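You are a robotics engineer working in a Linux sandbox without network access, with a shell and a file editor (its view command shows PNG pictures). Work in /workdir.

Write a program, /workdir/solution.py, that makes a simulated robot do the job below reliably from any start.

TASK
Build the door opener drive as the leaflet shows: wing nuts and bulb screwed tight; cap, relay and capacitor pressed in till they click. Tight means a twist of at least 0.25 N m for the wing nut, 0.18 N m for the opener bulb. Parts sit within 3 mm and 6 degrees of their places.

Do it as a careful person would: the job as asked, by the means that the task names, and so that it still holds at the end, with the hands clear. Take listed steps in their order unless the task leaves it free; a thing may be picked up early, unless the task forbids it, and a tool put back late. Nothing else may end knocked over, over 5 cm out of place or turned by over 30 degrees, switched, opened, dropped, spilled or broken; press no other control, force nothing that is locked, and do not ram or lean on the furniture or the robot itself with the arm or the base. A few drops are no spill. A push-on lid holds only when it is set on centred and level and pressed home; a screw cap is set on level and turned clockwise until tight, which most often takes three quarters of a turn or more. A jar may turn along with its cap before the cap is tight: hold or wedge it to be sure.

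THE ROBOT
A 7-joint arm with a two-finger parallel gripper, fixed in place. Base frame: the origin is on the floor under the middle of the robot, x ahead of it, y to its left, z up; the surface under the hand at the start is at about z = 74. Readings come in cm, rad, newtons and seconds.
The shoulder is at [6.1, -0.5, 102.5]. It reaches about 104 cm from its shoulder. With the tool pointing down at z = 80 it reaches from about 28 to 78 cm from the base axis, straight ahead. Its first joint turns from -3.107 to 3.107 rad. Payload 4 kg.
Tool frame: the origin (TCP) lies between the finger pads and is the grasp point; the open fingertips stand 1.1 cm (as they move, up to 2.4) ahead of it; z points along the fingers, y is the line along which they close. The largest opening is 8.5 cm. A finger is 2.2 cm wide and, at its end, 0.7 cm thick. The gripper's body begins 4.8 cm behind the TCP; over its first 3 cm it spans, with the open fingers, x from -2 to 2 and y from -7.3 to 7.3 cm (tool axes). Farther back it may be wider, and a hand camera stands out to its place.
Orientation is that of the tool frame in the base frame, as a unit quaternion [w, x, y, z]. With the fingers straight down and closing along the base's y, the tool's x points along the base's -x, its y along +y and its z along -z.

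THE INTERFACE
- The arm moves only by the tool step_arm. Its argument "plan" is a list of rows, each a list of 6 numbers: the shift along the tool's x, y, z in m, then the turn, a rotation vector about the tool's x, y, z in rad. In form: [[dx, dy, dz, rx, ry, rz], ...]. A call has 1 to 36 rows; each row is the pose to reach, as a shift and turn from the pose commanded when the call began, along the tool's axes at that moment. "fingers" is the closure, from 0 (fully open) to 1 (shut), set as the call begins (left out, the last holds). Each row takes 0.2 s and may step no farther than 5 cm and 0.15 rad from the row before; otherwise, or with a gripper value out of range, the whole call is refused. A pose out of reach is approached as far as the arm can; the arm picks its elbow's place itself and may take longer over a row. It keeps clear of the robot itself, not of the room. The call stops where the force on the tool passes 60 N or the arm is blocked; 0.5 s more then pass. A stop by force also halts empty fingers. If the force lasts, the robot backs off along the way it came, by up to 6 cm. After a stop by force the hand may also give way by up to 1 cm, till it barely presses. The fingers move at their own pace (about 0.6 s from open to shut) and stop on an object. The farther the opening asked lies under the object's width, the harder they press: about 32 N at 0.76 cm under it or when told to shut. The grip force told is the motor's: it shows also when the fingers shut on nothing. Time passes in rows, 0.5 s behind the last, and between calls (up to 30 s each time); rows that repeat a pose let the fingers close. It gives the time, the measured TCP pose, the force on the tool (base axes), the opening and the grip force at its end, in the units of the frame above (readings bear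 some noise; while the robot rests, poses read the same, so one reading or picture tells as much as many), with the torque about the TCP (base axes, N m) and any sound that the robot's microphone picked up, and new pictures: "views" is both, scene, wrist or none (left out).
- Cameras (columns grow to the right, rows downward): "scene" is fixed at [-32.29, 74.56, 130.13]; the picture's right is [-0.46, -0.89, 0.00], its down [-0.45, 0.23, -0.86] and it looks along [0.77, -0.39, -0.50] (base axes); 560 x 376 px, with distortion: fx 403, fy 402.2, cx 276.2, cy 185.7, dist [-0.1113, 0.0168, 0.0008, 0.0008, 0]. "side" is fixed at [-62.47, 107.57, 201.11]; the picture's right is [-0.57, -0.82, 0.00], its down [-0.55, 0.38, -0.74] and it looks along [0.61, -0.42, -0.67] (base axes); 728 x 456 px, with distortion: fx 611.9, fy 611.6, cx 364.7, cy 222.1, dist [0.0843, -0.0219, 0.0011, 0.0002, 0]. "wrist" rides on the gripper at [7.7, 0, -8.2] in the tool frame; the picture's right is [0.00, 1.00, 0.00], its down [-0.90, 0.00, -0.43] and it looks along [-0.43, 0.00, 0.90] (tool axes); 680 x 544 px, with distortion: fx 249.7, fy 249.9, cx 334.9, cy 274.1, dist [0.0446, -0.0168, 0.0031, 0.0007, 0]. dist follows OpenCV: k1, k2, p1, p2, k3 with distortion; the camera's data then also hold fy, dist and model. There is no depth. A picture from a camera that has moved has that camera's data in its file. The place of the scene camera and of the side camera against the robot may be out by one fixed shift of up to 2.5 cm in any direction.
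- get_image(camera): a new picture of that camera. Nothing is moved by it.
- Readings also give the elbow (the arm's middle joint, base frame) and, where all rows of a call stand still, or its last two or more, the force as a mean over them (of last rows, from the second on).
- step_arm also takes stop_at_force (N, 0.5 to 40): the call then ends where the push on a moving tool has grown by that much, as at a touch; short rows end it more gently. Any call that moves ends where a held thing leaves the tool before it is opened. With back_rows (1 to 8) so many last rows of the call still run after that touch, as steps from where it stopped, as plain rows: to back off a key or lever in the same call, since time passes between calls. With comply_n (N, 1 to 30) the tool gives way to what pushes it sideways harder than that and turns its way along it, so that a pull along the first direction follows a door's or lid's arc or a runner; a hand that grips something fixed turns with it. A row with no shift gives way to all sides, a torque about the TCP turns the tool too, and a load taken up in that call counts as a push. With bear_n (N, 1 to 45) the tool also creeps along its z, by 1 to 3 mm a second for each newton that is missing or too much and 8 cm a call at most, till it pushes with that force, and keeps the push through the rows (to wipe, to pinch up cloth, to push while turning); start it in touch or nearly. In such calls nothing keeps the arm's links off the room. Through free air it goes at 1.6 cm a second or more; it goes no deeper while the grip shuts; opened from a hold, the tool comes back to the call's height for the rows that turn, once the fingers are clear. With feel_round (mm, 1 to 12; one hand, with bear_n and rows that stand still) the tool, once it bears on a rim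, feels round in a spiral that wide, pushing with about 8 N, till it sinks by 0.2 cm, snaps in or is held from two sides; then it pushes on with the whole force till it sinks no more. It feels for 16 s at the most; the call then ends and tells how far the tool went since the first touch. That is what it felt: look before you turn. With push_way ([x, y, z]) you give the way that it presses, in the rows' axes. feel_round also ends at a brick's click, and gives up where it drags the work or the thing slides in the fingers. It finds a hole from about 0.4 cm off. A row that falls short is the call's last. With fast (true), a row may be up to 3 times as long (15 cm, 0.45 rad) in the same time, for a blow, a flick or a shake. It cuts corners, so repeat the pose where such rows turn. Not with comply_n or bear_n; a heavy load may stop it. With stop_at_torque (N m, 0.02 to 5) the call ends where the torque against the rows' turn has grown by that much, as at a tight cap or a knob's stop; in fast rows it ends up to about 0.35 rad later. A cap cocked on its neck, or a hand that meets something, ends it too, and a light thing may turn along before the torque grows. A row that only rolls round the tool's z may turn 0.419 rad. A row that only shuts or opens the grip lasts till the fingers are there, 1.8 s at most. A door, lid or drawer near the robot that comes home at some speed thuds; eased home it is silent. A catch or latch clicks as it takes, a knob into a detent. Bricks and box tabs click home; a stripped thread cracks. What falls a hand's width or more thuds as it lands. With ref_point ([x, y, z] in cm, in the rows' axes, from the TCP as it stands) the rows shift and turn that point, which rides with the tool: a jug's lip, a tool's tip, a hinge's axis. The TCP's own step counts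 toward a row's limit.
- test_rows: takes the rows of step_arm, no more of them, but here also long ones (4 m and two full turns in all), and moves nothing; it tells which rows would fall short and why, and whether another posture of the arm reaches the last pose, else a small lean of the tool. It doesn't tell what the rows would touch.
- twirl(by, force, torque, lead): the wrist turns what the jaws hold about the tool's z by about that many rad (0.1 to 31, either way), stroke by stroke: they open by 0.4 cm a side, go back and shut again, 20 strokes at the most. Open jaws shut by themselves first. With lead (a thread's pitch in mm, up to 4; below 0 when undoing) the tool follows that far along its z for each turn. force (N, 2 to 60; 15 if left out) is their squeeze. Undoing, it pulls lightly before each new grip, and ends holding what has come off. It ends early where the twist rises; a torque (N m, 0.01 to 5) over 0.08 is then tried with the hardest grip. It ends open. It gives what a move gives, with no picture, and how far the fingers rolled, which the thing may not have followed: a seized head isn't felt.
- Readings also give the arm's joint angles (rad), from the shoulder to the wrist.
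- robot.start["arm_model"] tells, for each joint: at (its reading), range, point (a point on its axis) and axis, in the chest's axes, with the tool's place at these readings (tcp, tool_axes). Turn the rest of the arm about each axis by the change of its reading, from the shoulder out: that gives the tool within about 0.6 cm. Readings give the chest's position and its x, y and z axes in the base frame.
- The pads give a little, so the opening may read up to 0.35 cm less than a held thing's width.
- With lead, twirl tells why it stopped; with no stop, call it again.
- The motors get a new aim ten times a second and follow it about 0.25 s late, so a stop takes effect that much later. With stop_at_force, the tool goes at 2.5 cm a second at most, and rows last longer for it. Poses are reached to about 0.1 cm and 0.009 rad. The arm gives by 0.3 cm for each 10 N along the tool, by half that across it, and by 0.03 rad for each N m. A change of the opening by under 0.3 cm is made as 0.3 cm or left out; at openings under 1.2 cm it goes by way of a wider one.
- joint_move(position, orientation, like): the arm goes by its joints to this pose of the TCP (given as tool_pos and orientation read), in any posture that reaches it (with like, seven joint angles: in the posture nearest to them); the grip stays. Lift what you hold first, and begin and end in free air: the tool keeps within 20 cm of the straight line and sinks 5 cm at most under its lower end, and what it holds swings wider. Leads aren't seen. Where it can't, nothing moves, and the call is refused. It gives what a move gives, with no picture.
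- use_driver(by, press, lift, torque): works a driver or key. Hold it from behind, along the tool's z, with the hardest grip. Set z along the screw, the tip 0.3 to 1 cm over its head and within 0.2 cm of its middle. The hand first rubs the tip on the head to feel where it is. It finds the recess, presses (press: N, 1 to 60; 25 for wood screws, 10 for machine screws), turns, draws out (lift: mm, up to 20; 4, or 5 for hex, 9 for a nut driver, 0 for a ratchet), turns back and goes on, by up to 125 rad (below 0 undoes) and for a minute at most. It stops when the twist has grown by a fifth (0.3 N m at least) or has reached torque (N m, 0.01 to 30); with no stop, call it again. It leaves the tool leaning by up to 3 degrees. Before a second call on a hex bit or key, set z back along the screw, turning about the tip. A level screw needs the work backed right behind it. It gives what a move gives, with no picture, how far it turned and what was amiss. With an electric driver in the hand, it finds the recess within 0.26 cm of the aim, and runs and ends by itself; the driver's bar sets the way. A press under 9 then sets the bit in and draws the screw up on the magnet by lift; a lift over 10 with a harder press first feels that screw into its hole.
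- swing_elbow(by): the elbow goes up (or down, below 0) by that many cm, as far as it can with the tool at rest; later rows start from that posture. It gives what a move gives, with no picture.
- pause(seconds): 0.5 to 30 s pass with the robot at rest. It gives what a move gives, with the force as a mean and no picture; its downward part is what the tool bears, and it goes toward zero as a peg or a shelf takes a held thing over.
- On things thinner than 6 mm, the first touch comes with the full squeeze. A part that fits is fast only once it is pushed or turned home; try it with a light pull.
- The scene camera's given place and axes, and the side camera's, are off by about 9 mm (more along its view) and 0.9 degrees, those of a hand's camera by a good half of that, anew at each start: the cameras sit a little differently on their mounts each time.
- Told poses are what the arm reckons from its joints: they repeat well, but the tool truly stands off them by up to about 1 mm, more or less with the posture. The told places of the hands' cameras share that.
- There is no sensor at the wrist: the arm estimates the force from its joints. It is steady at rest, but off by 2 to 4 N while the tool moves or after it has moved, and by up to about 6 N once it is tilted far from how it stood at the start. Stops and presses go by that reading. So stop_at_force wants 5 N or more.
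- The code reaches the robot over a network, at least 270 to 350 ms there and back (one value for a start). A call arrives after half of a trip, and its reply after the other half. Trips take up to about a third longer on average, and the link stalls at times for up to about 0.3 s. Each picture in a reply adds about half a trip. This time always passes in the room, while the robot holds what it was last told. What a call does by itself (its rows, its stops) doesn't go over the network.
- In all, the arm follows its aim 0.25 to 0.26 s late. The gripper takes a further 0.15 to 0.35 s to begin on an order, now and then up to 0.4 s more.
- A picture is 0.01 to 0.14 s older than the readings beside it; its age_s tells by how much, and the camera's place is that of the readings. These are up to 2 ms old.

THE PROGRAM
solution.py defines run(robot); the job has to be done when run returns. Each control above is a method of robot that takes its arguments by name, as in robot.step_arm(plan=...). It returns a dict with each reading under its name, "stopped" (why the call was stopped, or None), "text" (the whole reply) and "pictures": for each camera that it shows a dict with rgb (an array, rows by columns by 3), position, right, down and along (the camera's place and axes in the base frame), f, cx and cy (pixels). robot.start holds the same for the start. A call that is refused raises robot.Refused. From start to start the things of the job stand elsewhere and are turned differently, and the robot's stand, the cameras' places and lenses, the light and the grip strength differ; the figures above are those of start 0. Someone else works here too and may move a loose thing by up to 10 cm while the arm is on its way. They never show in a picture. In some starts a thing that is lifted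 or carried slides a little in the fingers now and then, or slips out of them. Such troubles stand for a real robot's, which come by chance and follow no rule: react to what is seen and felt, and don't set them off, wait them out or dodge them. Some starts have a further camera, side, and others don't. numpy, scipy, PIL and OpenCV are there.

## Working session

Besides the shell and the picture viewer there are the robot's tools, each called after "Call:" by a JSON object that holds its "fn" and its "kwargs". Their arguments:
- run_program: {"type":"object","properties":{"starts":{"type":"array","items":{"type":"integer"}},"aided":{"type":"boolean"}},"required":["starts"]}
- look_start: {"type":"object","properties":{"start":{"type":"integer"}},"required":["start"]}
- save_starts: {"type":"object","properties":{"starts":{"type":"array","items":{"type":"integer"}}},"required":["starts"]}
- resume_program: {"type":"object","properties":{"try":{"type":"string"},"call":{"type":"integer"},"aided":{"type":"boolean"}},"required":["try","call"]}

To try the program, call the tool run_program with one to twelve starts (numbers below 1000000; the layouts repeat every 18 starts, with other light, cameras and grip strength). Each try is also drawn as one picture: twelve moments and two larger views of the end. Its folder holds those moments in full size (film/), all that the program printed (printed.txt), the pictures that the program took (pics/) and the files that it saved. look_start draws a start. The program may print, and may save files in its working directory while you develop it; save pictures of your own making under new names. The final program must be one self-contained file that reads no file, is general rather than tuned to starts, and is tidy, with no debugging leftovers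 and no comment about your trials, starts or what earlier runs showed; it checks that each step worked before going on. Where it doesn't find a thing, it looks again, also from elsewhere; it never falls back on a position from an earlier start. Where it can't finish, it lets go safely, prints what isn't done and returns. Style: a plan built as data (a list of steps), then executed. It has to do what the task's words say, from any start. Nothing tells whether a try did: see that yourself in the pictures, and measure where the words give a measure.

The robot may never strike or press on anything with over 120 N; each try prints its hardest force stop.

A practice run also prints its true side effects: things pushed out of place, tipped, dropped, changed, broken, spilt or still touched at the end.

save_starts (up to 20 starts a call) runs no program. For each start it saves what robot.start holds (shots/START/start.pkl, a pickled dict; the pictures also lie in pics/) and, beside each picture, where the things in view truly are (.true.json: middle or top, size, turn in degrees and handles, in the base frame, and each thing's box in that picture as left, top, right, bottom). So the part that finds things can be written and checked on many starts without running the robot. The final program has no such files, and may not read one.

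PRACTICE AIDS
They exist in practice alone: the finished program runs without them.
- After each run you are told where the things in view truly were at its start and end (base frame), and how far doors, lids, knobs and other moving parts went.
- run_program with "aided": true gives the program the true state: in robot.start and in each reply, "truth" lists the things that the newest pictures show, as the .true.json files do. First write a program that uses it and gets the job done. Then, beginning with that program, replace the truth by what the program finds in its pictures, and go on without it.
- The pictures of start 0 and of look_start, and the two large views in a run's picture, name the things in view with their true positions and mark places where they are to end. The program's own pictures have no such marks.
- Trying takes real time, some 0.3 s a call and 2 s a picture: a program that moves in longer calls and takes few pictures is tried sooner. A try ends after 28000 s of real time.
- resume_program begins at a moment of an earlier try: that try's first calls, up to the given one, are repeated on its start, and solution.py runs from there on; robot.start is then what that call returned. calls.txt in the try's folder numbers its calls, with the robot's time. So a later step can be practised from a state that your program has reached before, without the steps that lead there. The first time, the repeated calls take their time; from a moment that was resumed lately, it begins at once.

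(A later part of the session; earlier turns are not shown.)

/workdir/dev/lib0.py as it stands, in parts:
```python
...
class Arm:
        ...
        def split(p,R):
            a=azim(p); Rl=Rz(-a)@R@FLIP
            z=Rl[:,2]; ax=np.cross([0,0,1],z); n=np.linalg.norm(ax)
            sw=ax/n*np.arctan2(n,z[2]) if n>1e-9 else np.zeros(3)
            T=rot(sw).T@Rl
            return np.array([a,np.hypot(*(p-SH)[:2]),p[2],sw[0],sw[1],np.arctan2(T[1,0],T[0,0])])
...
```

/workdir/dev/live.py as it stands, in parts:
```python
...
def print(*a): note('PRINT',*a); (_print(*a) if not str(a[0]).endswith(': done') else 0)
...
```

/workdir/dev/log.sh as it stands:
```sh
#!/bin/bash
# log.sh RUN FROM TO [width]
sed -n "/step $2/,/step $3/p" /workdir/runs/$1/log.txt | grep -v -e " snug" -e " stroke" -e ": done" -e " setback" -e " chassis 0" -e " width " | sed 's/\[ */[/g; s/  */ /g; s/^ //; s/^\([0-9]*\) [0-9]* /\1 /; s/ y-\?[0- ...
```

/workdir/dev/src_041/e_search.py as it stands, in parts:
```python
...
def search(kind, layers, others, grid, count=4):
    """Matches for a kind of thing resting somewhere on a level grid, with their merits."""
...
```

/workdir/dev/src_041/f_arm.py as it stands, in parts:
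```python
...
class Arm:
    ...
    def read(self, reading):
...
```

View /workdir/pics/a.png

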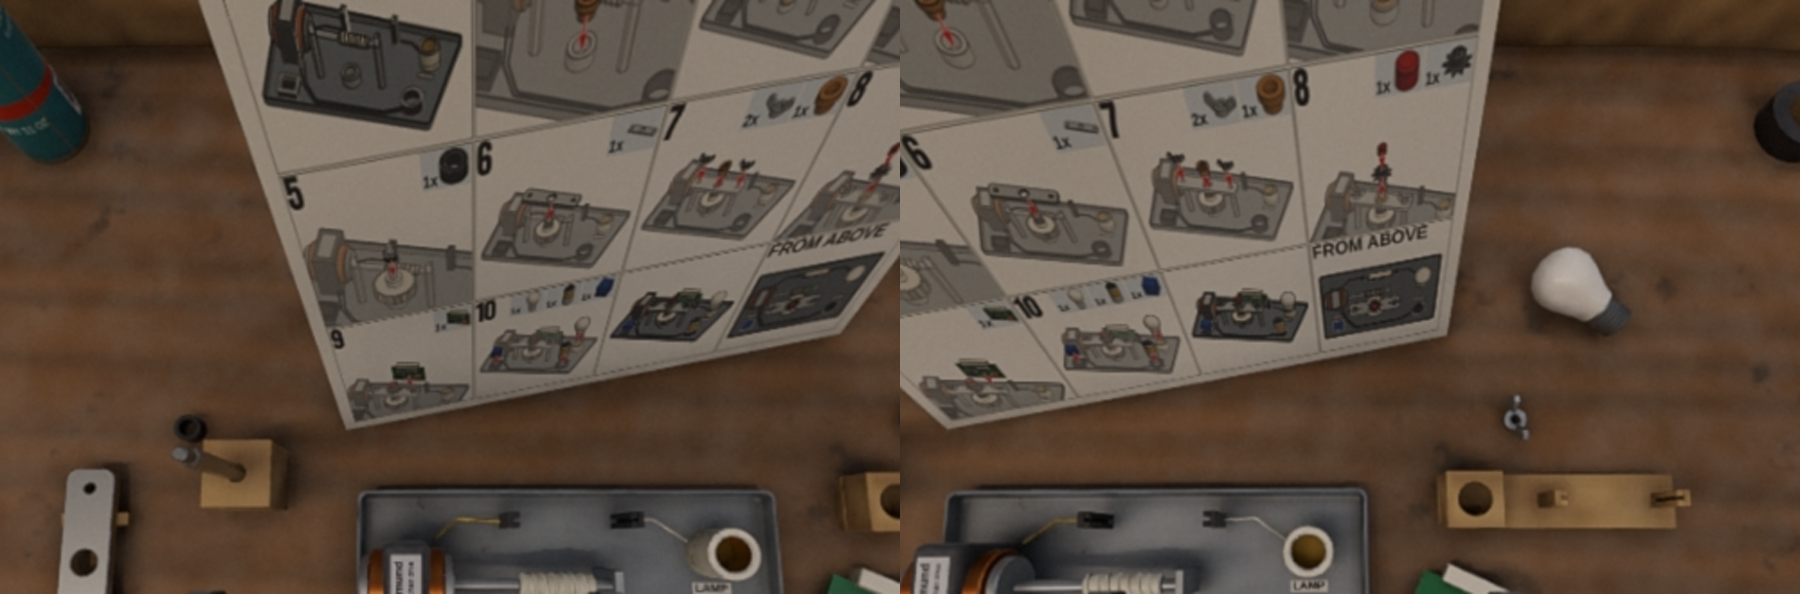

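```bash
cd /workdir && cat > solution.py <<'E'
RESUME=None; STOP=None
SEED=3; TIMES=1; MODES=['hover']; DROP="spacer nut sprocket cap".split()
exec(open('/workdir/dev/live.py').read())
E
```

```text
(no output)
```

Call:
{"fn": "run_program", "kwargs": {"starts": [47,48,49,50], "aided": true}}

```text
start 47: the program ran to its end; ended at 1995 s after 720 calls; force stops 0; side effects: none; picture: runs/042_start47/film.png
truly, at the start (base frame, cm): flanged bearing middle [10.2, 41.9, 75.0], turned 28.0 degrees; flanged bearing middle [18.4, 72.4, 75.0], turned -76.0 degrees; drive shaft middle [34.3, 62.6, 80.4], turned -45.0 degrees; nylon gear middle [18.4, 51.8, 75.6], turned -8.0 degrees; shaft spacer middle [26.5, 32.3, 74.6], turned 143.0 degrees; bearing bridge middle [20.8, 66.8, 75.3], turned 45.0 degrees; chain sprocket middle [59.3, 5.9, 74.8], turned 66.0 degrees; control board middle [68.4, 15.1, 74.8], turned -60.0 degrees; wing nut middle [61.4, 21.2, 75.0], turned -124.0 degrees; wing nut middle [45.5, 12.6, 75.0], turned 122.0 degrees; shaft cap middle [68.1, -0.6, 74.8], turned -9.0 degrees; motor capacitor middle [55.3, 13.1, 75.7], turned 39.0 degrees; motor relay middle [87.2, 26.4, 75.5], turned -127.0 degrees; opener bulb middle [73.8, 27.2, 75.9], turned 108.0 degrees; opener chassis middle [44.5, 37.5, 78.6], turned -45.0 degrees
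truly, at the end (base frame, cm): flanged bearing middle [42.2, 37.3, 75.8], turned -151.0 degrees; flanged bearing middle [18.4, 72.4, 75.0], turned -76.0 degrees; drive shaft middle [42.3, 37.3, 80.4], turned 148.0 degrees; nylon gear middle [42.3, 37.4, 78.5], turned 28.0 degrees; shaft spacer middle [42.3, 37.4, 80.7], turned 138.0 degrees; bearing bridge middle [42.2, 37.2, 82.2], turned 135.0 degrees; chain sprocket middle [59.3, 5.9, 74.8], turned 66.0 degrees; control board middle [68.4, 15.1, 74.8], turned -60.0 degrees; wing nut middle [38.1, 41.4, 83.6], turned 58.0 degrees; wing nut middle [40.3, 40.5, 75.2], turned 105.0 degrees; shaft cap middle [68.1, -0.6, 74.8], turned -9.0 degrees; motor capacitor middle [55.3, 13.1, 75.7], turned 39.0 degrees; motor relay middle [87.2, 26.4, 75.5], turned -127.0 degrees; opener bulb middle [73.8, 27.2, 75.9], turned 108.0 degrees
spacer: test drop
left wing nut: test drop
right wing nut: the nut cannot be found
right wing nut: the nut cannot be found
right wing nut: the nut cannot be found
right wing nut: the fingers closed to 0.00 cm instead of 3.76 cm
right wing nut: the nut cannot be found
calls 720 pics 199 clock 1994.6 real 1058 MB 469

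start 48: the program ran to its end; ended at 2752 s after 775 calls; force stops 0; side effects: none; picture: runs/042_start48/film.png
truly, at the start (base frame, cm): flanged bearing middle [39.4, 60.8, 75.0], turned -174.0 degrees; flanged bearing middle [24.0, 57.3, 75.0], turned -178.0 degrees; drive shaft middle [30.7, 59.1, 80.4], turned -45.0 degrees; nylon gear middle [28.4, 23.3, 75.6], turned -85.0 degrees; shaft spacer middle [5.2, 47.9, 74.6], turned -64.0 degrees; bearing bridge middle [17.3, 63.3, 75.3], turned 45.0 degrees; chain sprocket middle [53.4, 46.3, 74.8], turned -171.0 degrees; control board middle [61.8, 28.2, 74.9], turned 46.0 degrees; wing nut middle [58.1, 12.0, 75.0], turned 135.0 degrees; wing nut middle [68.4, 6.5, 75.0], turned -48.0 degrees; shaft cap middle [81.9, 1.1, 74.8], turned -69.0 degrees; motor capacitor middle [79.4, 15.0, 75.7], turned -6.0 degrees; motor relay middle [43.4, 7.9, 75.5], turned -10.0 degrees; opener bulb middle [53.8, 2.7, 75.9], turned 48.0 degrees; opener chassis middle [41.0, 34.0, 78.6], turned -45.0 degrees
truly, at the end (base frame, cm): flanged bearing middle [39.4, 60.8, 75.0], turned -174.0 degrees; flanged bearing middle [38.6, 33.8, 75.8], turned 92.0 degrees; drive shaft middle [38.6, 33.8, 80.3], turned 15.0 degrees; nylon gear middle [38.6, 33.8, 78.5], turned 135.0 degrees; shaft spacer middle [38.6, 33.8, 80.7], turned -161.0 degrees; bearing bridge middle [38.7, 33.7, 82.2], turned 135.0 degrees; chain sprocket middle [53.4, 46.3, 74.8], turned -171.0 degrees; control board middle [61.8, 28.2, 74.9], turned 46.0 degrees; wing nut middle [19.7, 48.4, 74.7], turned -31.0 degrees; wing nut middle [68.4, 6.5, 75.0], turned -48.0 degrees; shaft cap middle [81.9, 1.1, 74.8], turned -69.0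 degrees; motor capacitor middle [79.4, 15.0, 75.7], turned -6.0 degrees; motor relay middle [43.4, 7.9, 75.5], turned -10.0 degrees; opener bulb middle [53.8, 2.7, 75.9], turned 48.0 degrees; opener chassis middle [41.0, 34.0, 78.6], turned -45.0 degrees
spacer: test drop
left wing nut: test drop
left wing nut: the nut cannot be brought into the right grasp
left wing nut: the nut cannot be brought into the right grasp
left wing nut: the nut cannot be brought into the right grasp
left wing nut: the nut cannot be brought into the right grasp
calls 775 pics 153 clock 2751.3 real 1792 MB 460

start 49: the program ran to its end; ended at 1411 s after 495 calls; force stops 0; side effects: none; picture: runs/042_start49/film.png
truly, at the start (base frame, cm): flanged bearing middle [27.0, 78.1, 75.0], turned 62.0 degrees; flanged bearing middle [17.6, 34.2, 75.0], turned -172.0 degrees; drive shaft middle [23.7, 66.1, 80.4], turned -45.0 degrees; nylon gear middle [-0.2, 46.0, 75.6], turned 111.0 degrees; shaft spacer middle [11.4, 42.1, 74.6], turned -90.0 degrees; bearing bridge middle [10.3, 70.4, 75.3], turned 45.0 degrees; chain sprocket middle [54.3, 15.7, 74.8], turned -53.0 degrees; control board middle [70.6, 7.0, 74.8], turned -32.0 degrees; wing nut middle [63.3, 18.5, 75.0], turned -54.0 degrees; wing nut middle [48.3, 12.0, 75.0], turned 164.0 degrees; shaft cap middle [22.0, 30.0, 74.8], turned -105.0 degrees; motor capacitor middle [53.2, 6.3, 75.7], turned -138.0 degrees; motor relay middle [48.7, 1.3, 75.5], turned -52.0 degrees; opener bulb middle [67.8, 29.9, 75.9], turned 8.0 degrees; opener chassis middle [33.9, 41.0, 78.6], turned -45.0 degrees
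truly, at the end (base frame, cm): flanged bearing middle [27.0, 78.1, 75.0], turned 62.0 degrees; flanged bearing middle [31.6, 40.8, 75.8], turned -25.0 degrees; drive shaft middle [31.5, 40.8, 80.3], turned -105.0 degrees; nylon gear middle [31.6, 40.9, 78.5], turned -164.0 degrees; shaft spacer middle [24.7, 40.2, 75.5], turned 67.0 degrees; bearing bridge middle [10.3, 70.4, 75.3], turned 45.0 degrees; chain sprocket middle [54.3, 15.7, 74.8], turned -53.0 degrees; control board middle [70.6, 7.0, 74.8], turned -32.0 degrees; wing nut middle [63.3, 18.5, 75.0], turned -54.0 degrees; wing nut middle [48.3, 12.0, 75.0], turned 164.0 degrees; shaft cap middle [22.0, 30.0, 74.8], turned -105.0 degrees; motor capacitor middle [53.2, 6.3, 75.7], turned -138.0 degrees; motor relay middle [48.7, 1.3, 75.5], turned -52.0 degrees; opener bulb middle [67.8, 29.9, 75.9], turned 8.0 degrees
spacer: test drop
spacer: the spacer cannot be found
spacer: the spacer cannot be found
spacer: the spacer cannot be found
spacer: the spacer cannot be found
calls 495 pics 150 clock 1411.2 real 696 MB 468

start 50: the program ran to its end; ended at 920 s after 284 calls; force stops 0; side effects: none; picture: runs/042_start50/film.png
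truly, at the start (base frame, cm): flanged bearing middle [35.4, 20.4, 75.0], turned -66.0 degrees; flanged bearing middle [24.7, 44.4, 75.0], turned -108.0 degrees; drive shaft middle [37.8, 59.1, 80.4], turned -45.0 degrees; nylon gear middle [33.1, 51.6, 75.6], turned 125.0 degrees; shaft spacer middle [37.9, 66.5, 74.6], turned 121.0 degrees; bearing bridge middle [24.4, 63.3, 75.3], turned 45.0 degrees; chain sprocket middle [38.3, 14.5, 74.8], turned 159.0 degrees; control board middle [80.9, 19.0, 74.9], turned -62.0 degrees; wing nut middle [72.0, -5.4, 75.0], turned 31.0 degrees; wing nut middle [64.1, 16.0, 75.0], turned -46.0 degrees; shaft cap middle [47.4, 13.3, 74.8], turned 149.0 degrees; motor capacitor middle [65.2, 9.1, 75.7], turned -124.0 degrees; motor relay middle [73.3, 11.1, 75.5], turned 170.0 degrees; opener bulb middle [87.2, 0.9, 75.9], turned 104.0 degrees; opener chassis middle [48.1, 34.0, 78.6], turned -45.0 degrees
truly, at the end (base frame, cm): flanged bearing middle [45.7, 33.7, 75.8], turned -159.0 degrees; flanged bearing middle [24.7, 44.4, 75.0], turned -108.0 degrees; drive shaft middle [45.7, 33.7, 80.4], turned 75.0 degrees; nylon gear middle [45.7, 33.7, 78.5], turned 74.0 degrees; shaft spacer middle [43.1, 39.3, 75.0], turned 158.0 degrees; bearing bridge middle [24.4, 63.3, 75.3], turned 45.0 degrees; chain sprocket middle [38.3, 14.5, 74.8], turned 159.0 degrees; control board middle [80.9, 19.0, 74.9], turned -62.0 degrees; wing nut middle [72.0, -5.4, 75.0], turned 31.0 degrees; wing nut middle [64.1, 16.0, 75.0], turned -46.0 degrees; shaft cap middle [47.4, 13.3, 74.8], turned 149.0 degrees; motor capacitor middle [65.2, 9.1, 75.7], turned -124.0 degrees; motor relay middle [73.3, 11.1, 75.5], turned 170.0 degrees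; opener bulb middle [87.2, 0.9, 75.9], turned 104.0 degrees; opener chassis middle [48.1, 34.0, 78.6], turned -45.0 degrees; leaflet middle [65.9, 57.5, 87.3], turned -63.0 degrees
spacer: test drop
spacer: there was no way to grasp the spacer where it lay
spacer: there was no way to grasp the spacer where it lay
spacer: there was no way to grasp the spacer where it lay
spacer: there was no way to grasp the spacer where it lay
calls 284 pics 77 clock 920.1 real 551 MB 376
```

```bash
cd /workdir; cat dev/drops.py | head -30; grep -l "slipped\|left the tool" runs/*/log.txt runs/*/printed.txt 2>/dev/null | head -60; echo; grep -h "slipped" runs/*/printed.txt | sort | uniq -c
```

```text
import sys,glob,re
for f in [g for a in sys.argv[1:] for g in sorted(glob.glob(f'/workdir/runs/{a}*/log.txt'))]:
    cur=None
    for l in open(f):
        l=re.sub(r'\s+',' ',l.replace('[ ','[')).strip(); w=l.split()
        if len(w)<3: continue
        if w[2]=='step':
            if cur: print(*cur)
            cur=[f.split('/')[3][4:].replace('start','s'),w[-1]]; dropped=False
        if not cur: continue
        if w[2]=='DROP': dropped=True; cur.append('DROP')
        if w[2]=='PRINT': cur.append('!'+{'thought':'gone','no way':'nograsp','cannot be f':'lost','closed':'width','slipped':'slip','test drop':'','not go into':'stuck','clicked':'noclick','should be':'unseen','in its seat':'absent','met':'met'}.get(next((k for k in('thought','no way','cannot be f','closed','slipped','met','test drop','not go into','clicked','should be','in its seat') if k in l),''),'?'))
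        if dropped and w[2] in('find','sight','inspect'):
            m=re.search(r'tilt([\d.]+).*err\[([^\]]*)\] t(\d+)',l); p=re.search(r'pic(\d+)',l)
            e=m and max(abs(float(x)) for x in m[2].split())
            cur.append(f"{w[2][0]}{w[4]}"+(f"({float(m[1]):.0f}/{m[3]} e{e:.1f})" if m and(e>0.3 or abs(float(m[1])-int(m[3]))>4 or int(m[3])>4) else '')+(f"p{p[1]}" if p and (float(w[4])<.55 or (e or 0)>.3) else ''))
        if w[2] in('RECOVERED','FAILED'): cur.append(w[2][:3]+('' if 'False' not in l else '(unseen)'))
    if cur: print(*cur)
runs/029_start1/log.txt
runs/030_start2/log.txt
runs/031_start12/log.txt
runs/031_start14/log.txt
runs/032_start20/log.txt
runs/033_start1/log.txt
runs/033_start2/log.txt
runs/033_start3/log.txt
runs/033_start4/log.txt
runs/034_start10/log.txt
runs/034_start11/log.txt
runs/034_start8/log.txt
runs/035_start29/log.txt
runs/035_start30/log.txt
runs/036_start4/log.txt
runs/037_start0/log.txt
runs/037_start3/log.txt
runs/041_start43/log.txt
runs/041_start46/log.txt
runs/029_start1/printed.txt
runs/030_start2/printed.txt
runs/031_start12/printed.txt
runs/031_start14/printed.txt
runs/032_start20/printed.txt
runs/033_start1/printed.txt
runs/033_start2/printed.txt
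runs/033_start3/printed.txt
runs/033_start4/printed.txt
runs/034_start10/printed.txt
runs/034_start11/printed.txt
runs/034_start8/printed.txt
runs/035_start29/printed.txt
runs/035_start30/printed.txt
runs/036_start4/printed.txt
runs/037_start3/printed.txt
runs/040_start40/printed.txt
runs/040_start43/printed.txt
runs/041_start43/printed.txt
runs/041_start46/printed.txt

      1 board: the board has slipped out of the fingers
      4 board: the part has slipped out of the fingers
      1 bridge: the part has slipped out of the fingers
      2 cap: the part has slipped out of the fingers
      2 capacitor: the part has slipped out of the fingers
      4 gear: the part has slipped out of the fingers
      2 left wing nut: the part has slipped out of the fingers
      4 lower bearing: the part has slipped out of the fingers
      5 relay: the part has slipped out of the fingers
      4 right wing nut: the part has slipped out of the fingers
      2 shaft: the part has slipped out of the fingers
      4 sprocket: the part has slipped out of the fingers
      1 upper bearing: the part has slipped out of the fingers
```

```bash
cd /workdir && for s in 47 48; do echo == $s; dev/log.sh 042_start$s spacer "upper bearing" 170 | head -150; done
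```

```text
== 47
115 step spacer
132 sight spacer 0.77 <[26.41 32.28 74.57] tilt0.0 yaw3 err[-0.09 -0.02 -0.03] t0> pic35
132 carry w2.2 0>0 c0.1 open4.2/4.2 seat=True
140 load 0.55 <[42.03 37.33 88.71] tilt0.3 yaw150 err[-0.17 0.03 0.01] t0> pic36 [-0.11 0.02 -0.02] [0. 0.3 -0.1]
141 DROP hover [-0.42 -0.54 8.43]
143 PRINT spacer: test drop
155 find at seat 0.20 <[42.14 37.29 81.55] tilt0.1 yaw-45 err[5.44 1.19 6.55] t180> pic39 [0.2 0.15] [0.02 0.04 0.93]
178 inspect spacer 0.53 <[36.62 36.19 74.97] tilt0.0 yaw4 err[-0.08 0.09 -0.03] t180> pic46 [0.35 0.53 0.38 0.36]
183 sight spacer 0.65 <[36.6 36.13 74.97] tilt0.0 yaw6 err[-0.1 0.03 -0.03] t180> pic47
183 carry w2.2 8>8 c1.0 open4.2/4.2 seat=True
192 load 0.46 <[41.86 37.22 88.59] tilt0.2 yaw-135 err[-0.14 -0.08 -0.11] t180> pic48 [-0.13 -0.07 0.1 ] [0.2 -0.2 0.3]
194 lowered -0.06 None [0.5 -1. 4.8] False
197 shaft <[42.28 37.48 80.36] tilt0.9 yaw28 err[-0.02 0.08 -0.04] t1>
197 fitted spacer 0.47 <[42.19 37.37 80.48] tilt0.5 yaw-135 err[-0.11 -0.03 -0.22] t180> pic49 [0.01 0.06 -0.14]
197 RECOVERED true[0.1 0.2 0.1]t180
197 step bridge
214 sight bridge 0.85 <[20.76 66.83 75.29] tilt1.6 yaw45 err[-0.04 0.03 -0.01] t0> pic54
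214 carry w3.56 2>0 c0.3 open5.6/5.6 seat=True
222 load 0.66 <[42.1 37.43 88.37] tilt0.2 yaw135 err[-0.1 0.03 -0.03] t1> pic55 [-0.08 -0.08 0.03] [0.2 -0.4 -0.1]
224 lowered 0.01 None [0.3 -2.2 6. ] False
227 shaft <[42.23 37.43 80.37] tilt1.1 yaw21 err[-0.07 0.03 -0.03] t1>
227 fitted bridge 0.73 <[42.18 37.29 82.14] tilt0.8 yaw135 err[-0.02 0.09 -0.06] t0> pic56 [0.05 0.03 -0.02]
227 RECOVERED true[0.1 -0. 0. ]t0
227 step left wing nut
242 sight nut 0.81 <[45.41 12.63 74.98] tilt0.0 yaw122 err[-0.09 0.03 -0.02] t0> pic61
242 carry w0.39 0>0 c0.3 open3.2/3.2 seat=True
250 load 0.36 <[37.99 41.48 86.14] tilt1.3 yaw-61 err[-0.11 -0.02 0.04] t0> pic62 [0.03 0.05 -0.03] [-0. 1.2 0.9]
251 DROP hover [-0.09 0.33 2.51]
253 PRINT left wing nut: test drop
265 find at seat 0.28 <[38. 41.4 84.25] tilt0.1 yaw14 err[-2.3 0.9 9.05] t90> pic65 [0.28 0.26 0.27] [0.01 -0. 0.22]
288 inspect nut 0.42 <[40.56 41.4 75.11] tilt121.0 yaw-6 err[0.26 0.9 -0.09] t90> pic72 [0.39 0.34 0.36 0.42 0.31 0.4 ]
296 find on table 0.20 <[34.92 59.69 74.98] tilt0.0 yaw112 err[-5.38 19.19 -0.22] t90> [0.09 0.13 0.03 0.2 ]
318 find on table -0.03 <[47.9 46.7 74.71] tilt121.0 yaw-22 err[7.6 6.2 -0.49] t90> [-0.13 -0.11 -0.03 -0.17]
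333 find on table -0.08 <[47.74 46.79 74.71] tilt121.0 yaw-20 err[7.44 6.29 -0.49] t90> [-0.13 -0.13 -0.08 -0.18]
338 sight nut 0.79 <[61.29 21.21 74.98] tilt0.0 yaw56 err[-0.11 0.01 -0.02] t0> pic89
338 carry w0.39 0>0 c0.1 open3.2/3.2 seat=True
346 load 0.40 <[37.95 41.47 86.12] tilt0.2 yaw-90 err[-0.05 0.07 -0.08] t1> pic90 [0.07 0.06 -0.01] [-0.2 -0.1 0.4]
348 lowered 0.05 None [0.7 -0.9 6.6] False
389 fitted left wing nut 0.54 <[38.03 41.42 83.53] tilt0.5 yaw-123 err[-0.07 0.02 -0.07] t0> pic91 [-0.03 -0. -0. ]
389 RECOVERED true[0. 0. -0.4]t0 true[2.2 0.9 -8.8]t90
389 step right wing nut
410 find at seat 0.24 <[46.21 33.2 84.44] tilt0.5 yaw46 err[8.11 -8.2 0.84] t0> pic98 [0.24 0.23] [-0.01 -0.02 0.41]
430 find on table -0.15 <[53.2 23.74 74.71] tilt121.0 yaw-109 err[12.9 -16.76 -0.49] t90> [-0.18 -0.15 -0.15 -0.17]
452 find on table -0.05 <[54.39 40.43 74.71] tilt121.0 yaw-27 err[14.09 -0.07 -0.49] t90> [-0.15 -0.05 -0.06 -0.16]
467 find on table 0.08 <[55.15 39.7 74.71] tilt121.0 yaw-84 err[14.85 -0.8 -0.49] t90> [-0.12 0.08 -0.1 -0.11]
467 PRINT right wing nut: the nut cannot be found
478 find at seat 0.24 <[46.19 33.23 84.41] tilt0.0 yaw49 err[8.09 -8.17 0.81] t0> pic121 [0.24 0.24] [-0.01 -0.01 0.38]
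498 find on table -0.08 <[60.57 30.71 74.71] tilt121.0 yaw-161 err[20.27 -9.79 -0.49] t90> [-0.17 -0.08 -0.17 -0.23]
520 find on table 0.19 <[47.16 47.13 74.89] tilt90.0 yaw136 err[6.86 6.63 -0.31] t90> [-0.08 -0.05 0.19 -0. ]
535 find on table 0.19 <[47.16 47.13 74.89] tilt90.0 yaw136 err[6.86 6.63 -0.31] t90> [-0.08 -0.06 0.19 -0.07]
535 PRINT right wing nut: the nut cannot be found
546 find at seat 0.24 <[46.15 33.2 84.14] tilt0.3 yaw44 err[8.05 -8.2 0.54] t0> pic144 [0.24 0.22] [-0.02 -0.02 0.11]
567 inspect nut 0.35 <[61.29 36.63 85.7 ] tilt93.8 yaw-159 err[23.19 -4.77 2.1 ] t0> pic151 [0.33 0.09 0.05 -0.02 0.06 0.35]
576 find on table -0.03 <[49.12 47.56 74.71] tilt121.0 yaw-141 err[8.82 7.06 -0.49] t90> [-0.03 -0.1 -0.15 -0.13]
597 find on table 0.15 <[55.6 39.69 74.98] tilt0.0 yaw107 err[15.3 -0.81 -0.22] t90> [-0.16 0.15 -0.11 -0.14]
612 find on table -0.09 <[55.28 39.3 74.98] tilt0.0 yaw109 err[14.98 -1.2 -0.22] t90> [-0.13 -0.09 -0.16 -0.12]
612 PRINT right wing nut: the nut cannot be found
623 find at seat 0.22 <[46.22 33.25 84.33] tilt0.0 yaw89 err[8.12 -8.15 0.73] t0> pic170 [0.22 0.22] [0. 0.01 0.3 ]
644 inspect nut 0.45 <[43.15 56.99 85.1 ] tilt152.1 yaw-93 err[5.05 15.59 1.5 ] t0> pic177 [0.45 0.1 0.06 0.07 0.06 0.24]
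650 sight nut 0.31 <[43.12 56.94 85.1 ] tilt152.1 yaw-93 err[5.02 15.54 1.5 ] t0> pic178
650 carry w3.76 84>56 c13.8 open5.8/5.8 seat=False
654 PRINT right wing nut: the fingers closed to 0.00 cm instead of 3.76 cm
679 find on table 0.09 <[48.46 46.48 74.71] tilt121.0 yaw-84 err[8.16 5.98 -0.49] t90> [0.06 0.09 0.09 0.07]
701 find on table 0.21 <[55.56 38.7 74.89] tilt90.0 yaw136 err[15.26 -1.8 -0.31] t90> [-0.11 -0.07 -0.07 0.21]
716 find on table -0.08 <[57.03 37.46 74.71] tilt121.0 yaw-19 err[16.73 -3.04 -0.49] t90> [-0.12 -0.08 -0.11 -0.09]
716 PRINT right wing nut: the nut cannot be found
718 FAILED nut the right wing nut has failed 5 times
== 48
117 step spacer
133 sight spacer 0.80 <[5.21 47.96 74.57] tilt0.0 yaw8 err[0.01 0.06 -0.03] t0> pic35
133 carry w2.2 0>0 c0.6 open4.2/4.2 seat=True
140 load 0.49 <[38.66 33.83 88.5 ] tilt1.5 yaw105 err[0.06 0.03 -0.1 ] t0> pic36 [-0.1 -0. 0.05] [-0.1 -1.4 0.1]
141 DROP hover [0.42 -0.09 9.1 ]
143 PRINT spacer: test drop
155 find at seat 0.22 <[38.67 33.72 81.52] tilt0.1 yaw-45 err[-2.43 6.92 6.52] t180> pic39 [0.22 0.18] [-0.01 -0.02 0.9 ]
177 inspect spacer 0.55 <[41.07 26.72 74.97] tilt0.8 yaw-164 err[-0.03 -0.08 -0.03] t180> pic46 [0.55 0.37 0.38 0.37]
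181 sight spacer 0.73 <[41.08 26.72 74.97] tilt0.8 yaw-163 err[-0.02 -0.08 -0.03] t180> pic47
181 carry w2.2 1>0 c0.2 open4.2/4.2 seat=True
190 load 0.54 <[38.8 33.72 88.59] tilt0.7 yaw0 err[0.1 0.02 -0.21] t179> pic48 [-0.15 0.02 0.08] [-0.1 -0.8 -0.1]
192 lowered -0.09 None [-0.9 -1.5 3.3] False
195 shaft <[38.65 33.8 80.35] tilt0.2 yaw-166 err[0.05 0. 0.05] t0>
195 fitted spacer 0.46 <[38.66 33.75 80.58] tilt0.5 yaw-1 err[0.06 -0.05 -0.12] t180> pic49 [-0.03 -0.01 -0.04]
195 RECOVERED true[-0.1 -0. 0.1]t180
195 step bridge
212 sight bridge 0.88 <[17.38 63.32 75.27] tilt1.1 yaw45 err[0.08 0.02 -0.03] t0> pic54
212 carry w3.56 1>0 c0.2 open5.6/5.6 seat=True
220 load 0.62 <[38.74 33.66 88.49] tilt0.7 yaw135 err[0.04 0.06 -0.01] t1> pic55 [0. -0.01 0.06] [0.3 -0.6 0.1]
222 lowered -0.04 None [-0.7 -2.8 4. ] False
225 shaft <[38.67 33.79 80.36] tilt0.2 yaw-168 err[0.07 -0.01 0.06] t0>
225 fitted bridge 0.76 <[38.74 33.76 82.04] tilt1.1 yaw135 err[0.04 0.06 -0.16] t0> pic56 [0. 0.06 -0.12]
225 RECOVERED true[0. -0. 0.]t0
225 step left wing nut
240 sight nut 0.81 <[58.1 11.98 74.98] tilt0.0 yaw135 err[-0. -0.02 -0.02] t0> pic61
240 carry w0.39 0>0 c0.2 open3.2/3.2 seat=True
248 load 0.56 <[34.65 37.86 86.03] tilt0.5 yaw-91 err[0.05 -0.04 -0.07] t0> pic62 [0.07 0.03 0.03] [-0.1 -0.5 0.8]
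249 DROP hover [-0.12 -1.17 3.48]
251 PRINT left wing nut: test drop
263 find at seat 0.28 <[34.6 37.85 84.16] tilt0.2 yaw-26 err[11.2 9.05 9.46] t121> pic65 [0.28 0.25] [-0. 0.02 0.13]
285 inspect nut 0.64 <[23.41 28.8 74.71] tilt121.0 yaw76 err[0.01 -0. 0.01] t121> pic72 [0.59 0.34 0.47 0.64 0.37 0.63]
289 sight nut 0.78 <[23.39 28.82 74.71] tilt121.0 yaw76 err[-0.01 0.02 0.01] t121> pic73
289 carry w3.76 9>23 c2.6 open5.8/5.8 seat=False
309 inspect nut 0.73 <[19.75 48.29 74.71] tilt121.0 yaw-30 err[0.05 -0.01 0.01] t121> pic76 [0.68 0.4 0.52 0.73 0.38 0.53]
313 sight nut 0.70 <[19.75 48.28 74.71] tilt121.0 yaw-29 err[0.05 -0.02 0.01] t121> pic77
313 carry w3.76 9>23 c2.5 open5.8/5.8 seat=False
333 inspect nut 0.73 <[19.69 48.24 74.71] tilt121.0 yaw-32 err[0.09 0.04 0.01] t121> pic80 [0.69 0.4 0.53 0.73 0.38 0.52]
337 sight nut 0.74 <[19.71 48.22 74.71] tilt121.0 yaw-32 err[0.11 0.02 0.01] t121> pic81
337 carry w3.76 9>23 c2.5 open5.8/5.8 seat=False
357 inspect nut 0.74 <[19.66 48.21 74.71] tilt121.0 yaw-31 err[0.06 0.01 0.01] t121> pic84 [0.71 0.39 0.49 0.74 0.39 0.49]
361 sight nut 0.71 <[19.66 48.21 74.71] tilt121.0 yaw-31 err[0.06 0.01 0.01] t121> pic85
361 carry w3.76 9>23 c2.5 open5.8/5.8 seat=False
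381 inspect nut 0.73 <[19.77 48.16 74.71] tilt121.0 yaw-29 err[0.07 0.06 0.01] t121> pic88 [0.7 0.4 0.52 0.73 0.4 0.52]
385 sight nut 0.71 <[19.76 48.18 74.71] tilt121.0 yaw-29 err[0.06 0.08 0.01] t121> pic89
385 carry w3.76 9>23 c2.5 open5.8/5.8 seat=False
405 inspect nut 0.74 <[19.74 48.3 74.71] tilt121.0 yaw-30 err[0.04 -0. 0.01] t121> pic92 [0.7 0.4 0.51 0.74 0.41 0.52]
405 PRINT left wing nut: the nut cannot be brought into the right grasp
411 sight nut 0.72 <[19.74 48.3 74.71] tilt121.0 yaw-29 err[0.04 0. 0.01] t121> pic93
411 carry w3.76 9>23 c2.5 open5.8/5.8 seat=False
431 inspect nut 0.71 <[19.71 48.23 74.71] tilt121.0 yaw-32 err[0.11 0.03 0.01] t121> pic96 [0.68 0.39 0.5 0.71 0.37 0.5 ]
435 sight nut 0.72 <[19.73 48.22 74.71] tilt121.0 yaw-31 err[0.13 0.02 0.01] t121> pic97
435 carry w3.76 9>23 c2.5 open5.8/5.8 seat=False
455 inspect nut 0.72 <[19.8 48.27 74.71] tilt121.0 yaw-30 err[0.1 0.07 0.01] t121> pic100 [0.68 0.39 0.5 0.72 0.39 0.51]
459 sight nut 0.72 <[19.81 48.27 74.71] tilt121.0 yaw-30 err[0.11 0.07 0.01] t121> pic101
459 carry w3.76 9>23 c2.5 open5.8/5.8 seat=False
479 inspect nut 0.74 <[19.77 48.35 74.71] tilt121.0 yaw-29 err[0.07 0.05 0.01] t121> pic104 [0.7 0.4 0.51 0.74 0.39 0.52]
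483 sight nut 0.73 <[19.77 48.34 74.71] tilt121.0 yaw-29 err[0.07 0.04 0.01] t121> pic105
483 carry w3.76 9>23 c2.5 open5.8/5.8 seat=False
503 inspect nut 0.74 <[19.83 48.3 74.71] tilt121.0 yaw-29 err[0.13 0. 0.01] t121> pic108 [0.7 0.4 0.51 0.74 0.39 0.52]
507 sight nut 0.72 <[19.83 48.28 74.71] tilt121.0 yaw-29 err[0.13 -0.02 0.01] t121> pic109
507 carry w3.76 9>23 c2.5 open5.8/5.8 seat=False
527 inspect nut 0.74 <[19.71 48.16 74.71] tilt121.0 yaw-31 err[0.11 0.06 0.01] t121> pic112 [0.7 0.38 0.5 0.74 0.39 0.5 ]
527 PRINT left wing nut: the nut cannot be brought into the right grasp
533 sight nut 0.69 <[19.7 48.2 74.71] tilt121.0 yaw-30 err[0.1 0.1 0.01] t121> pic113
533 carry w3.76 9>23 c2.5 open5.8/5.8 seat=False
553 inspect nut 0.74 <[19.69 48.17 74.71] tilt121.0 yaw-30 err[0.09 0.07 0.01] t121> pic116 [0.69 0.4 0.5 0.74 0.4 0.5 ]
557 sight nut 0.71 <[19.7 48.15 74.71] tilt121.0 yaw-29 err[0.1 0.05 0.01] t121> pic117
557 carry w3.76 9>23 c2.5 open5.8/5.8 seat=False
577 inspect nut 0.73 <[19.76 48.28 74.71] tilt121.0 yaw-28 err[0.06 0.08 0.01] t121> pic120 [0.7 0.39 0.51 0.73 0.39 0.52]
581 sight nut 0.72 <[19.75 48.27 74.71] tilt121.0 yaw-27 err[0.05 0.07 0.01] t121> pic121
581 carry w3.76 9>23 c2.5 open5.8/5.8 seat=False
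601 inspect nut 0.72 <[19.73 48.23 74.71] tilt121.0 yaw-29 err[0.13 0.03 0.01] t121> pic124 [0.68 0.4 0.51 0.72 0.4 0.51]
605 sight nut 0.71 <[19.73 48.22 74.71] tilt121.0 yaw-29 err[0.13 0.02 0.01] t121> pic125
605 carry w3.76 9>23 c2.5 open5.8/5.8 seat=False
625 inspect nut 0.74 <[19.69 48.3 74.71] tilt121.0 yaw-31 err[0.09 -0. 0.01] t121> pic128 [0.69 0.4 0.51 0.74 0.38 0.52]
629 sight nut 0.69 <[19.7 48.27 74.71] tilt121.0 yaw-31 err[0.1 -0.03 0.01] t121> pic129
629 carry w3.76 9>23 c2.5 open5.8/5.8 seat=False
649 inspect nut 0.75 <[19.67 48.22 74.71] tilt121.0 yaw-29 err[0.07 0.02 0.01] t121> pic132 [0.7 0.4 0.52 0.75 0.38 0.52]
649 PRINT left wing nut: the nut cannot be brought into the right grasp
655 sight nut 0.70 <[19.69 48.2 74.71] tilt121.0 yaw-29 err[0.09 -0. 0.01] t121> pic133
655 carry w3.76 9>23 c2.5 open5.8/5.8 seat=False
675 inspect nut 0.74 <[19.68 48.14 74.71] tilt121.0 yaw-30 err[0.08 0.04 0.01] t121> pic136 [0.7 0.4 0.51 0.74 0.4 0.51]
679 sight nut 0.71 <[19.67 48.14 74.71] tilt121.0 yaw-29 err[0.07 0.04 0.01] t121> pic137
679 carry w3.76 9>23 c2.5 open5.8/5.8 seat=False
699 inspect nut 0.72 <[19.86 48.36 74.71] tilt121.0 yaw-31 err[0.06 0.06 0.01] t121> pic140 [0.69 0.42 0.52 0.72 0.38 0.52]
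703 sight nut 0.72 <[19.9 48.34 74.71] tilt121.0 yaw-31 err[0.1 0.04 0.01] t121> pic141
703 carry w3.76 9>23 c2.5 open5.8/5.8 seat=False
723 inspect nut 0.74 <[19.76 48.32 74.71] tilt121.0 yaw-29 err[0.06 0.02 0.01] t121> pic144 [0.7 0.4 0.52 0.74 0.39 0.52]
727 sight nut 0.71 <[19.74 48.29 74.71] tilt121.0 yaw-29 err[0.04 -0.01 0.01] t121> pic145
727 carry w3.76 9>23 c2.5 open5.8/5.8 seat=False
747 inspect nut 0.74 <[19.69 48.2 74.71] tilt121.0 yaw-29 err[0.09 -0. 0.01] t121> pic148 [0.69 0.39 0.51 0.74 0.39 0.51]
751 sight nut 0.72 <[19.68 48.19 74.71] tilt121.0 yaw-29 err[0.08 -0.01 0.01] t121> pic149
751 carry w3.76 9>23 c2.5 open5.8/5.8 seat=False
771 inspect nut 0.72 <[19.8 48.43 74.71] tilt121.0 yaw-31 err[0.1 0.03 0.01] t121> pic152 [0.68 0.39 0.51 0.72 0.4 0.52]
771 PRINT left wing nut: the nut cannot be brought into the right grasp
773 FAILED nut the left wing nut has failed 5 times
```

```bash
cd /workdir && for s in 49 50; do echo == $s; dev/log.sh 042_start$s spacer "bridge" 190 | head -60; done
```

```text
== 49
114 step spacer
130 sight spacer 0.81 <[11.49 42.08 74.57] tilt0.0 yaw10 err[0.09 -0.02 -0.03] t0> pic35
130 carry w2.2 0>0 c0.3 open4.2/4.2 seat=True
138 load 0.51 <[31.7 40.6 88.52] tilt0.3 yaw-90 err[0.1 -0.1 -0.08] t0> pic36 [-0.14 -0.02 0.08] [0.1 0.4 0. ]
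139 DROP hover [-1.29 -1.47 8.78]
140 >> heard: thud
141 PRINT spacer: test drop
153 find at seat 0.19 <[31.69 40.8 81.67] tilt0.2 yaw-45 err[6.99 0.6 6.17] t90> pic39 [0.19 0.16] [-0.02 -0.01 1.05]
176 inspect spacer 0.37 <[24.07 39.15 75.5 ] tilt90.0 yaw-50 err[-0.63 -1.05 0. ] t90> pic46 [0.33 0.3 0.37 0.36]
185 find on table 0.20 <[32.12 22.98 75.1 ] tilt90.0 yaw52 err[7.42 -17.22 -0.4 ] t90> [0.2 -0.1 -0.03 0.03]
207 find on table 0.16 <[50.08 2.66 75.1 ] tilt90.0 yaw-49 err[25.38 -37.54 -0.4 ] t90> [0.03 0. 0.16 0.08]
222 find on table 0.40 <[59.44 31.89 75.1 ] tilt90.0 yaw163 err[34.74 -8.31 -0.4 ] t90> [0.04 -0.03 0.03 0.4 ]
231 inspect spacer 0.34 <[59.06 31.18 74.57] tilt0.0 yaw8 err[34.36 -9.02 -0.93] t90> pic65 [0.28 0.34 0.24 0.16]
231 PRINT spacer: the spacer cannot be found
242 find at seat 0.19 <[31.73 40.79 81.48] tilt0.0 yaw-45 err[7.03 0.59 5.98] t90> pic68 [0.19 0.15] [-0.02 0.01 0.86]
265 inspect spacer 0.35 <[25.3 40.87 75.5 ] tilt90.0 yaw-47 err[0.6 0.67 0. ] t90> pic75 [0.35 0.29 0.35 0.33]
274 find on table 0.03 <[40.69 24.27 75.1 ] tilt90.0 yaw49 err[15.99 -15.93 -0.4 ] t90> [0. 0.03 -0.03 -0.02]
296 find on table 0.15 <[50.12 2.59 75.1 ] tilt90.0 yaw127 err[25.42 -37.61 -0.4 ] t90> [0.02 -0.02 0.15 0.06]
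311 find on table 0.14 <[50.44 2.4 75.1 ] tilt90.0 yaw132 err[25.74 -37.8 -0.4 ] t90> [0.03 0.03 0.08 0.14]
311 PRINT spacer: the spacer cannot be found
322 find at seat 0.21 <[31.8 40.79 86.86] tilt0.1 yaw-45 err[7.1 0.59 11.36] t90> pic94 [0.21 0.17] [0.02 0.04 6.24]
345 inspect spacer 0.35 <[25.17 40.78 75.5 ] tilt90.0 yaw163 err[0.47 0.58 0. ] t90> pic101 [0.33 0.3 0.33 0.35]
354 find on table 0.02 <[40.98 23.82 75.1 ] tilt90.0 yaw128 err[16.28 -16.38 -0.4 ] t90> [-0.08 0.02 -0.01 0.01]
376 find on table 0.32 <[59.32 32. 75.1 ] tilt90.0 yaw114 err[34.62 -8.2 -0.4 ] t90> [0.07 0. 0.14 0.32]
388 inspect spacer 0.29 <[59.27 31.33 74.57] tilt0.0 yaw4 err[34.57 -8.87 -0.93] t90> pic115 [0.17 0.29 0.22 0.14]
402 find on table 0.34 <[59.35 31.96 75.1 ] tilt90.0 yaw115 err[34.65 -8.24 -0.4 ] t90> [0.06 0. 0.34 0.1 ]
411 inspect spacer 0.32 <[59.16 31.19 74.57] tilt0.0 yaw-0 err[34.46 -9.01 -0.93] t90> pic123 [0.25 0.32 0.25 0.16]
411 PRINT spacer: the spacer cannot be found
422 find at seat 0.20 <[31.71 40.78 81.49] tilt0.1 yaw-45 err[7.01 0.58 5.99] t90> pic126 [0.2 0.15] [-0.02 -0.02 0.87]
445 inspect spacer 0.37 <[24.05 39.33 76.33] tilt64.6 yaw33 err[-0.65 -0.87 0.83] t90> pic133 [0.34 0.28 0.35 0.37]
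454 find on table -0.02 <[47.77 41.79 75.1 ] tilt90.0 yaw62 err[23.07 1.59 -0.4 ] t90> [-0.08 -0.05 -0.08 -0.02]
476 find on table 0.17 <[26.94 67.29 75.1 ] tilt90.0 yaw131 err[2.24 27.09 -0.4 ] t90> [0.06 0.08 0.17 0.02]
491 find on table 0.26 <[26.89 67.55 75.1 ] tilt90.0 yaw121 err[2.19 27.35 -0.4 ] t90> [0.09 0.26 -0. 0.08]
491 PRINT spacer: the spacer cannot be found
493 FAILED spacer the spacer has failed 5 times
== 50
115 step spacer
131 sight spacer 0.72 <[37.81 66.42 74.57] tilt0.0 yaw16 err[-0.09 -0.08 -0.03] t0> pic35
131 carry w2.2 7>7 c1.5 open4.2/4.2 seat=True
139 load 0.43 <[45.71 33.62 88.67] tilt0.3 yaw-135 err[0.01 0.02 -0.03] t0> pic36 [0.03 0.09 -0.03] [0. 0.1 0.1]
140 DROP hover [-0.36 0.4 9.48]
141 >> heard: thud
142 PRINT spacer: test drop
154 find at seat 0.19 <[45.68 33.69 81.5 ] tilt0.2 yaw-45 err[2.58 -5.61 6.5 ] t180> pic39 [0.19 0.15] [-0.01 -0.02 0.88]
177 inspect spacer 0.43 <[43.05 39.22 74.98] tilt3.1 yaw94 err[-0.05 -0.08 -0.02] t180> pic46 [0.43 0.36 0.38 0.36]
177 drag <[43.05 39.22 74.98] tilt3.1 yaw94 err[-0.05 -0.08 -0.02] t180> None None
177 PRINT spacer: there was no way to grasp the spacer where it lay
188 find at seat 0.21 <[45.72 33.74 86.94] tilt0.3 yaw-45 err[2.62 -5.56 11.94] t180> pic49 [0.21 0.16] [0.02 0.03 6.32]
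211 inspect spacer 0.44 <[43.05 39.21 74.98] tilt3.0 yaw-168 err[-0.05 -0.09 -0.02] t180> pic56 [0.44 0.38 0.37 0.36]
211 drag <[43.05 39.21 74.98] tilt177.0 yaw-168 err[-0.05 -0.09 -0.02] t180> None None
211 PRINT spacer: there was no way to grasp the spacer where it lay
222 find at seat 0.21 <[45.73 33.69 86.95] tilt0.5 yaw-45 err[2.63 -5.61 11.95] t180> pic59 [0.21 0.17] [0.03 0.01 6.33]
245 inspect spacer 0.44 <[43.05 39.24 75.02] tilt5.1 yaw-167 err[-0.05 -0.06 0.02] t180> pic66 [0.44 0.36 0.35 0.35]
245 drag <[43.05 39.24 75.02] tilt174.9 yaw-167 err[-0.05 -0.06 0.02] t180> None None
245 PRINT spacer: there was no way to grasp the spacer where it lay
257 find at seat 0.21 <[45.69 33.71 81.5 ] tilt0.1 yaw-45 err[2.59 -5.59 6.5 ] t180> pic69 [0.21 0.14] [0. -0.01 0.88]
280 inspect spacer 0.43 <[43.04 39.22 74.97] tilt2.6 yaw16 err[-0.06 -0.08 -0.03] t180> pic76 [0.43 0.37 0.35 0.35]
280 drag <[43.04 39.22 74.97] tilt2.6 yaw16 err[-0.06 -0.08 -0.03] t180> None None
280 PRINT spacer: there was no way to grasp the spacer where it lay
282 FAILED spacer the spacer has failed 5 times
```

```bash
cd /workdir && python - <<'E'
import glob,re,os
n=0
for d in sorted(glob.glob('runs/*_start*')):
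    if not os.path.exists(d+'/log.txt'): continue
    sol=open(d+'/solution.py').read() if os.path.exists(d+'/solution.py') else ''
    L=open(d+'/log.txt').read().splitlines()
    steps=[l for l in L if ' step ' in l[:20]]
    isdrop='DROP=' in sol or 'TEST=' in sol
    sl=[i for i,l in enumerate(L) if 'slipped' in l]
    done=sum(': done' in l for l in L)
    if int(d[5:8])<22: continue
    out=[]
    T={int(l.split()[0]):l for l in open(d+'/trace.txt')} if os.path.exists(d+'/trace.txt') else {}
    for i in sl:
        c=int(L[i].split()[0]); prev=[l for l in L[max(0,i-6):i] if re.search(r' (carry|load|lowered) ',l)]
        t=T.get(c,'')
        out.append(L[i].split('PRINT ')[1].split(':')[0]+'@'+(prev[-1].split()[2]+'+'+str(c-int(prev[-1].split()[0])) if prev else '?')+' '+(t.split()[1][:5] if t else ''))
    print(d[5:], 'DROPTEST' if isdrop else '', 'steps',len(steps),'done',done,out)
E
```

```text
028_start5  steps 14 done 14 []
029_start0  steps 13 done 12 []
029_start1  steps 14 done 14 ['board@carry+8 ']
029_start2  steps 12 done 11 []
030_start2  steps 2 done 1 ['shaft@carry+5 ']
030_start3  steps 2 done 1 []
030_start4  steps 2 done 1 []
030_start6  steps 7 done 6 []
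030_start7  steps 14 done 14 []
030_start8  steps 13 done 12 []
031_start10  steps 14 done 14 []
031_start11  steps 14 done 14 []
031_start12  steps 14 done 14 ['lower bearing@carry+7 ', 'left wing nut@carry+5 ', 'cap@carry+6 ']
031_start13  steps 14 done 14 []
031_start14  steps 7 done 6 ['right wing nut@? ']
031_start9  steps 14 done 14 []
032_start15  steps 14 done 14 []
032_start16  steps 14 done 14 []
032_start17  steps 14 done 14 []
032_start20  steps 14 done 14 ['sprocket@carry+5 ']
032_start21  steps 14 done 14 []
032_start22  steps 14 done 14 []
032_start24  steps 10 done 9 []
032_start26  steps 14 done 14 []
033_start0 DROPTEST steps 12 done 0 []Traceback (most recent call last):
  File "<stdin>", line 17, in <module>
IndexError: list index out of range
```

```bash
cd /workdir && python - <<'E'
import glob,re,os
for d in sorted(glob.glob('runs/*_start*')):
    if not os.path.exists(d+'/log.txt') or int(d[5:8])<28: continue
    sol=open(d+'/solution.py').read() if os.path.exists(d+'/solution.py') else ''
    L=open(d+'/log.txt').read().splitlines()
    steps=[l for l in L if ' step ' in l[:20]]
    isdrop='DROP=' in sol or 'TEST=' in sol
    sl=[i for i,l in enumerate(L) if 'slipped' in l and 'PRINT ' in l]
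    done=sum(': done' in l for l in L)
    out=[]
    for i in sl:
        c=int(L[i].split()[0]); prev=[l for l in L[max(0,i-6):i] if re.search(r' (carry|load|lowered) ',l)]
        nxt=[l for l in L[i:i+12] if re.search(r' (inspect|sight) ',l)]
        m=nxt and re.search(r'<\[([^\]]*)\].* t(\d+)',nxt[0])
        out.append(L[i].split('PRINT ')[1].split(':')[0]+'@'+(prev[-1].split()[2]+'+'+str(c-int(prev[-1].split()[0])) if prev else '?')+(f" z{m[1].split()[2]} t{m[2]}" if m else ''))
    if out or not isdrop: print(d[5:], 'DROPTEST' if isdrop else '', 'steps',len(steps),'done',done,out)
E
cat runs/040_start4*/printed.txt | grep -v ": done"
```

```text
028_start5  steps 14 done 14 []
029_start0  steps 13 done 12 []
029_start1  steps 14 done 14 ['board@carry+8 z74.91 t101']
029_start2  steps 12 done 11 []
030_start2  steps 2 done 1 ['shaft@carry+5 z74.29 t0']
030_start3  steps 2 done 1 []
030_start4  steps 2 done 1 []
030_start6  steps 7 done 6 []
030_start7  steps 14 done 14 []
030_start8  steps 13 done 12 []
031_start10  steps 14 done 14 []
031_start11  steps 14 done 14 []
031_start12  steps 14 done 14 ['lower bearing@carry+7 z75.03 t0', 'left wing nut@carry+5 z74.97 t0', 'cap@carry+6 z74.78 t180']
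031_start13  steps 14 done 14 []
031_start14  steps 7 done 6 ['right wing nut@?']
031_start9  steps 14 done 14 []
032_start15  steps 14 done 14 []
032_start16  steps 14 done 14 []
032_start17  steps 14 done 14 []
032_start20  steps 14 done 14 ['sprocket@carry+5 z74.78 t0']
032_start21  steps 14 done 14 []
032_start22  steps 14 done 14 []
032_start24  steps 10 done 9 []
032_start26  steps 14 done 14 []
033_start1 DROPTEST steps 12 done 0 ['relay@carry+6 z75.47 t90']
033_start2 DROPTEST steps 12 done 0 ['board@carry+4 z77.77 t95', 'board@carry+4 z77.52 t95']
033_start3 DROPTEST steps 12 done 0 ['bridge@carry+5 z75.33 t0']
033_start4 DROPTEST steps 12 done 0 ['gear@carry+5 z75.56 t0', 'right wing nut@carry+5 z74.97 t0', 'relay@carry+5 z75.47 t180']
034_start10 DROPTEST steps 10 done 0 ['sprocket@carry+5 z75.82 t120']
034_start11 DROPTEST steps 14 done 0 ['lower bearing@carry+5 z75.25 t71', 'lower bearing@carry+5 z75.25 t71', 'gear@carry+6 z77.18 t5', 'left wing nut@carry+4 z74.71 t121', 'cap@carry+7', 'relay@carry+6 z75.47 t180']
034_start8 DROPTEST steps 11 done 0 ['right wing nut@carry+4 z74.71 t121']
035_start29  steps 14 done 14 ['sprocket@carry+6 z74.79 t0', 'board@carry+5 z74.85 t95', 'relay@carry+7 z75.47 t0']
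035_start30  steps 8 done 7 ['lower bearing@carry+5 z75.02 t180', 'right wing nut@carry+5 z74.97 t0', 'upper bearing@carry+7 z75.65 t71']
035_start31  steps 14 done 14 []
035_start33  steps 14 done 14 []
036_start4 DROPTEST steps 6 done 0 ['board@carry+7 z77.36 t144']
037_start3 DROPTEST steps 11 done 0 ['relay@carry+7 z75.47 t0']
038_start0  steps 1 done 0 []
041_start43  steps 14 done 14 ['gear@carry+5 z75.44 t0']
041_start44  steps 14 done 14 []
041_start45  steps 14 done 14 []
041_start46  steps 14 done 14 ['gear@carry+6 z75.57 t0']
shaft: the part has slipped out of the fingers
capacitor: the part has slipped out of the fingers
gear: the fingers closed to 0.00 cm instead of 2.58 cm
right wing nut: the fingers closed to 0.00 cm instead of 0.39 cm
sprocket: the part has slipped out of the fingers
board: the board does not go into its seat
board: the board is not seen in its seat
capacitor: the part has slipped out of the fingers
```

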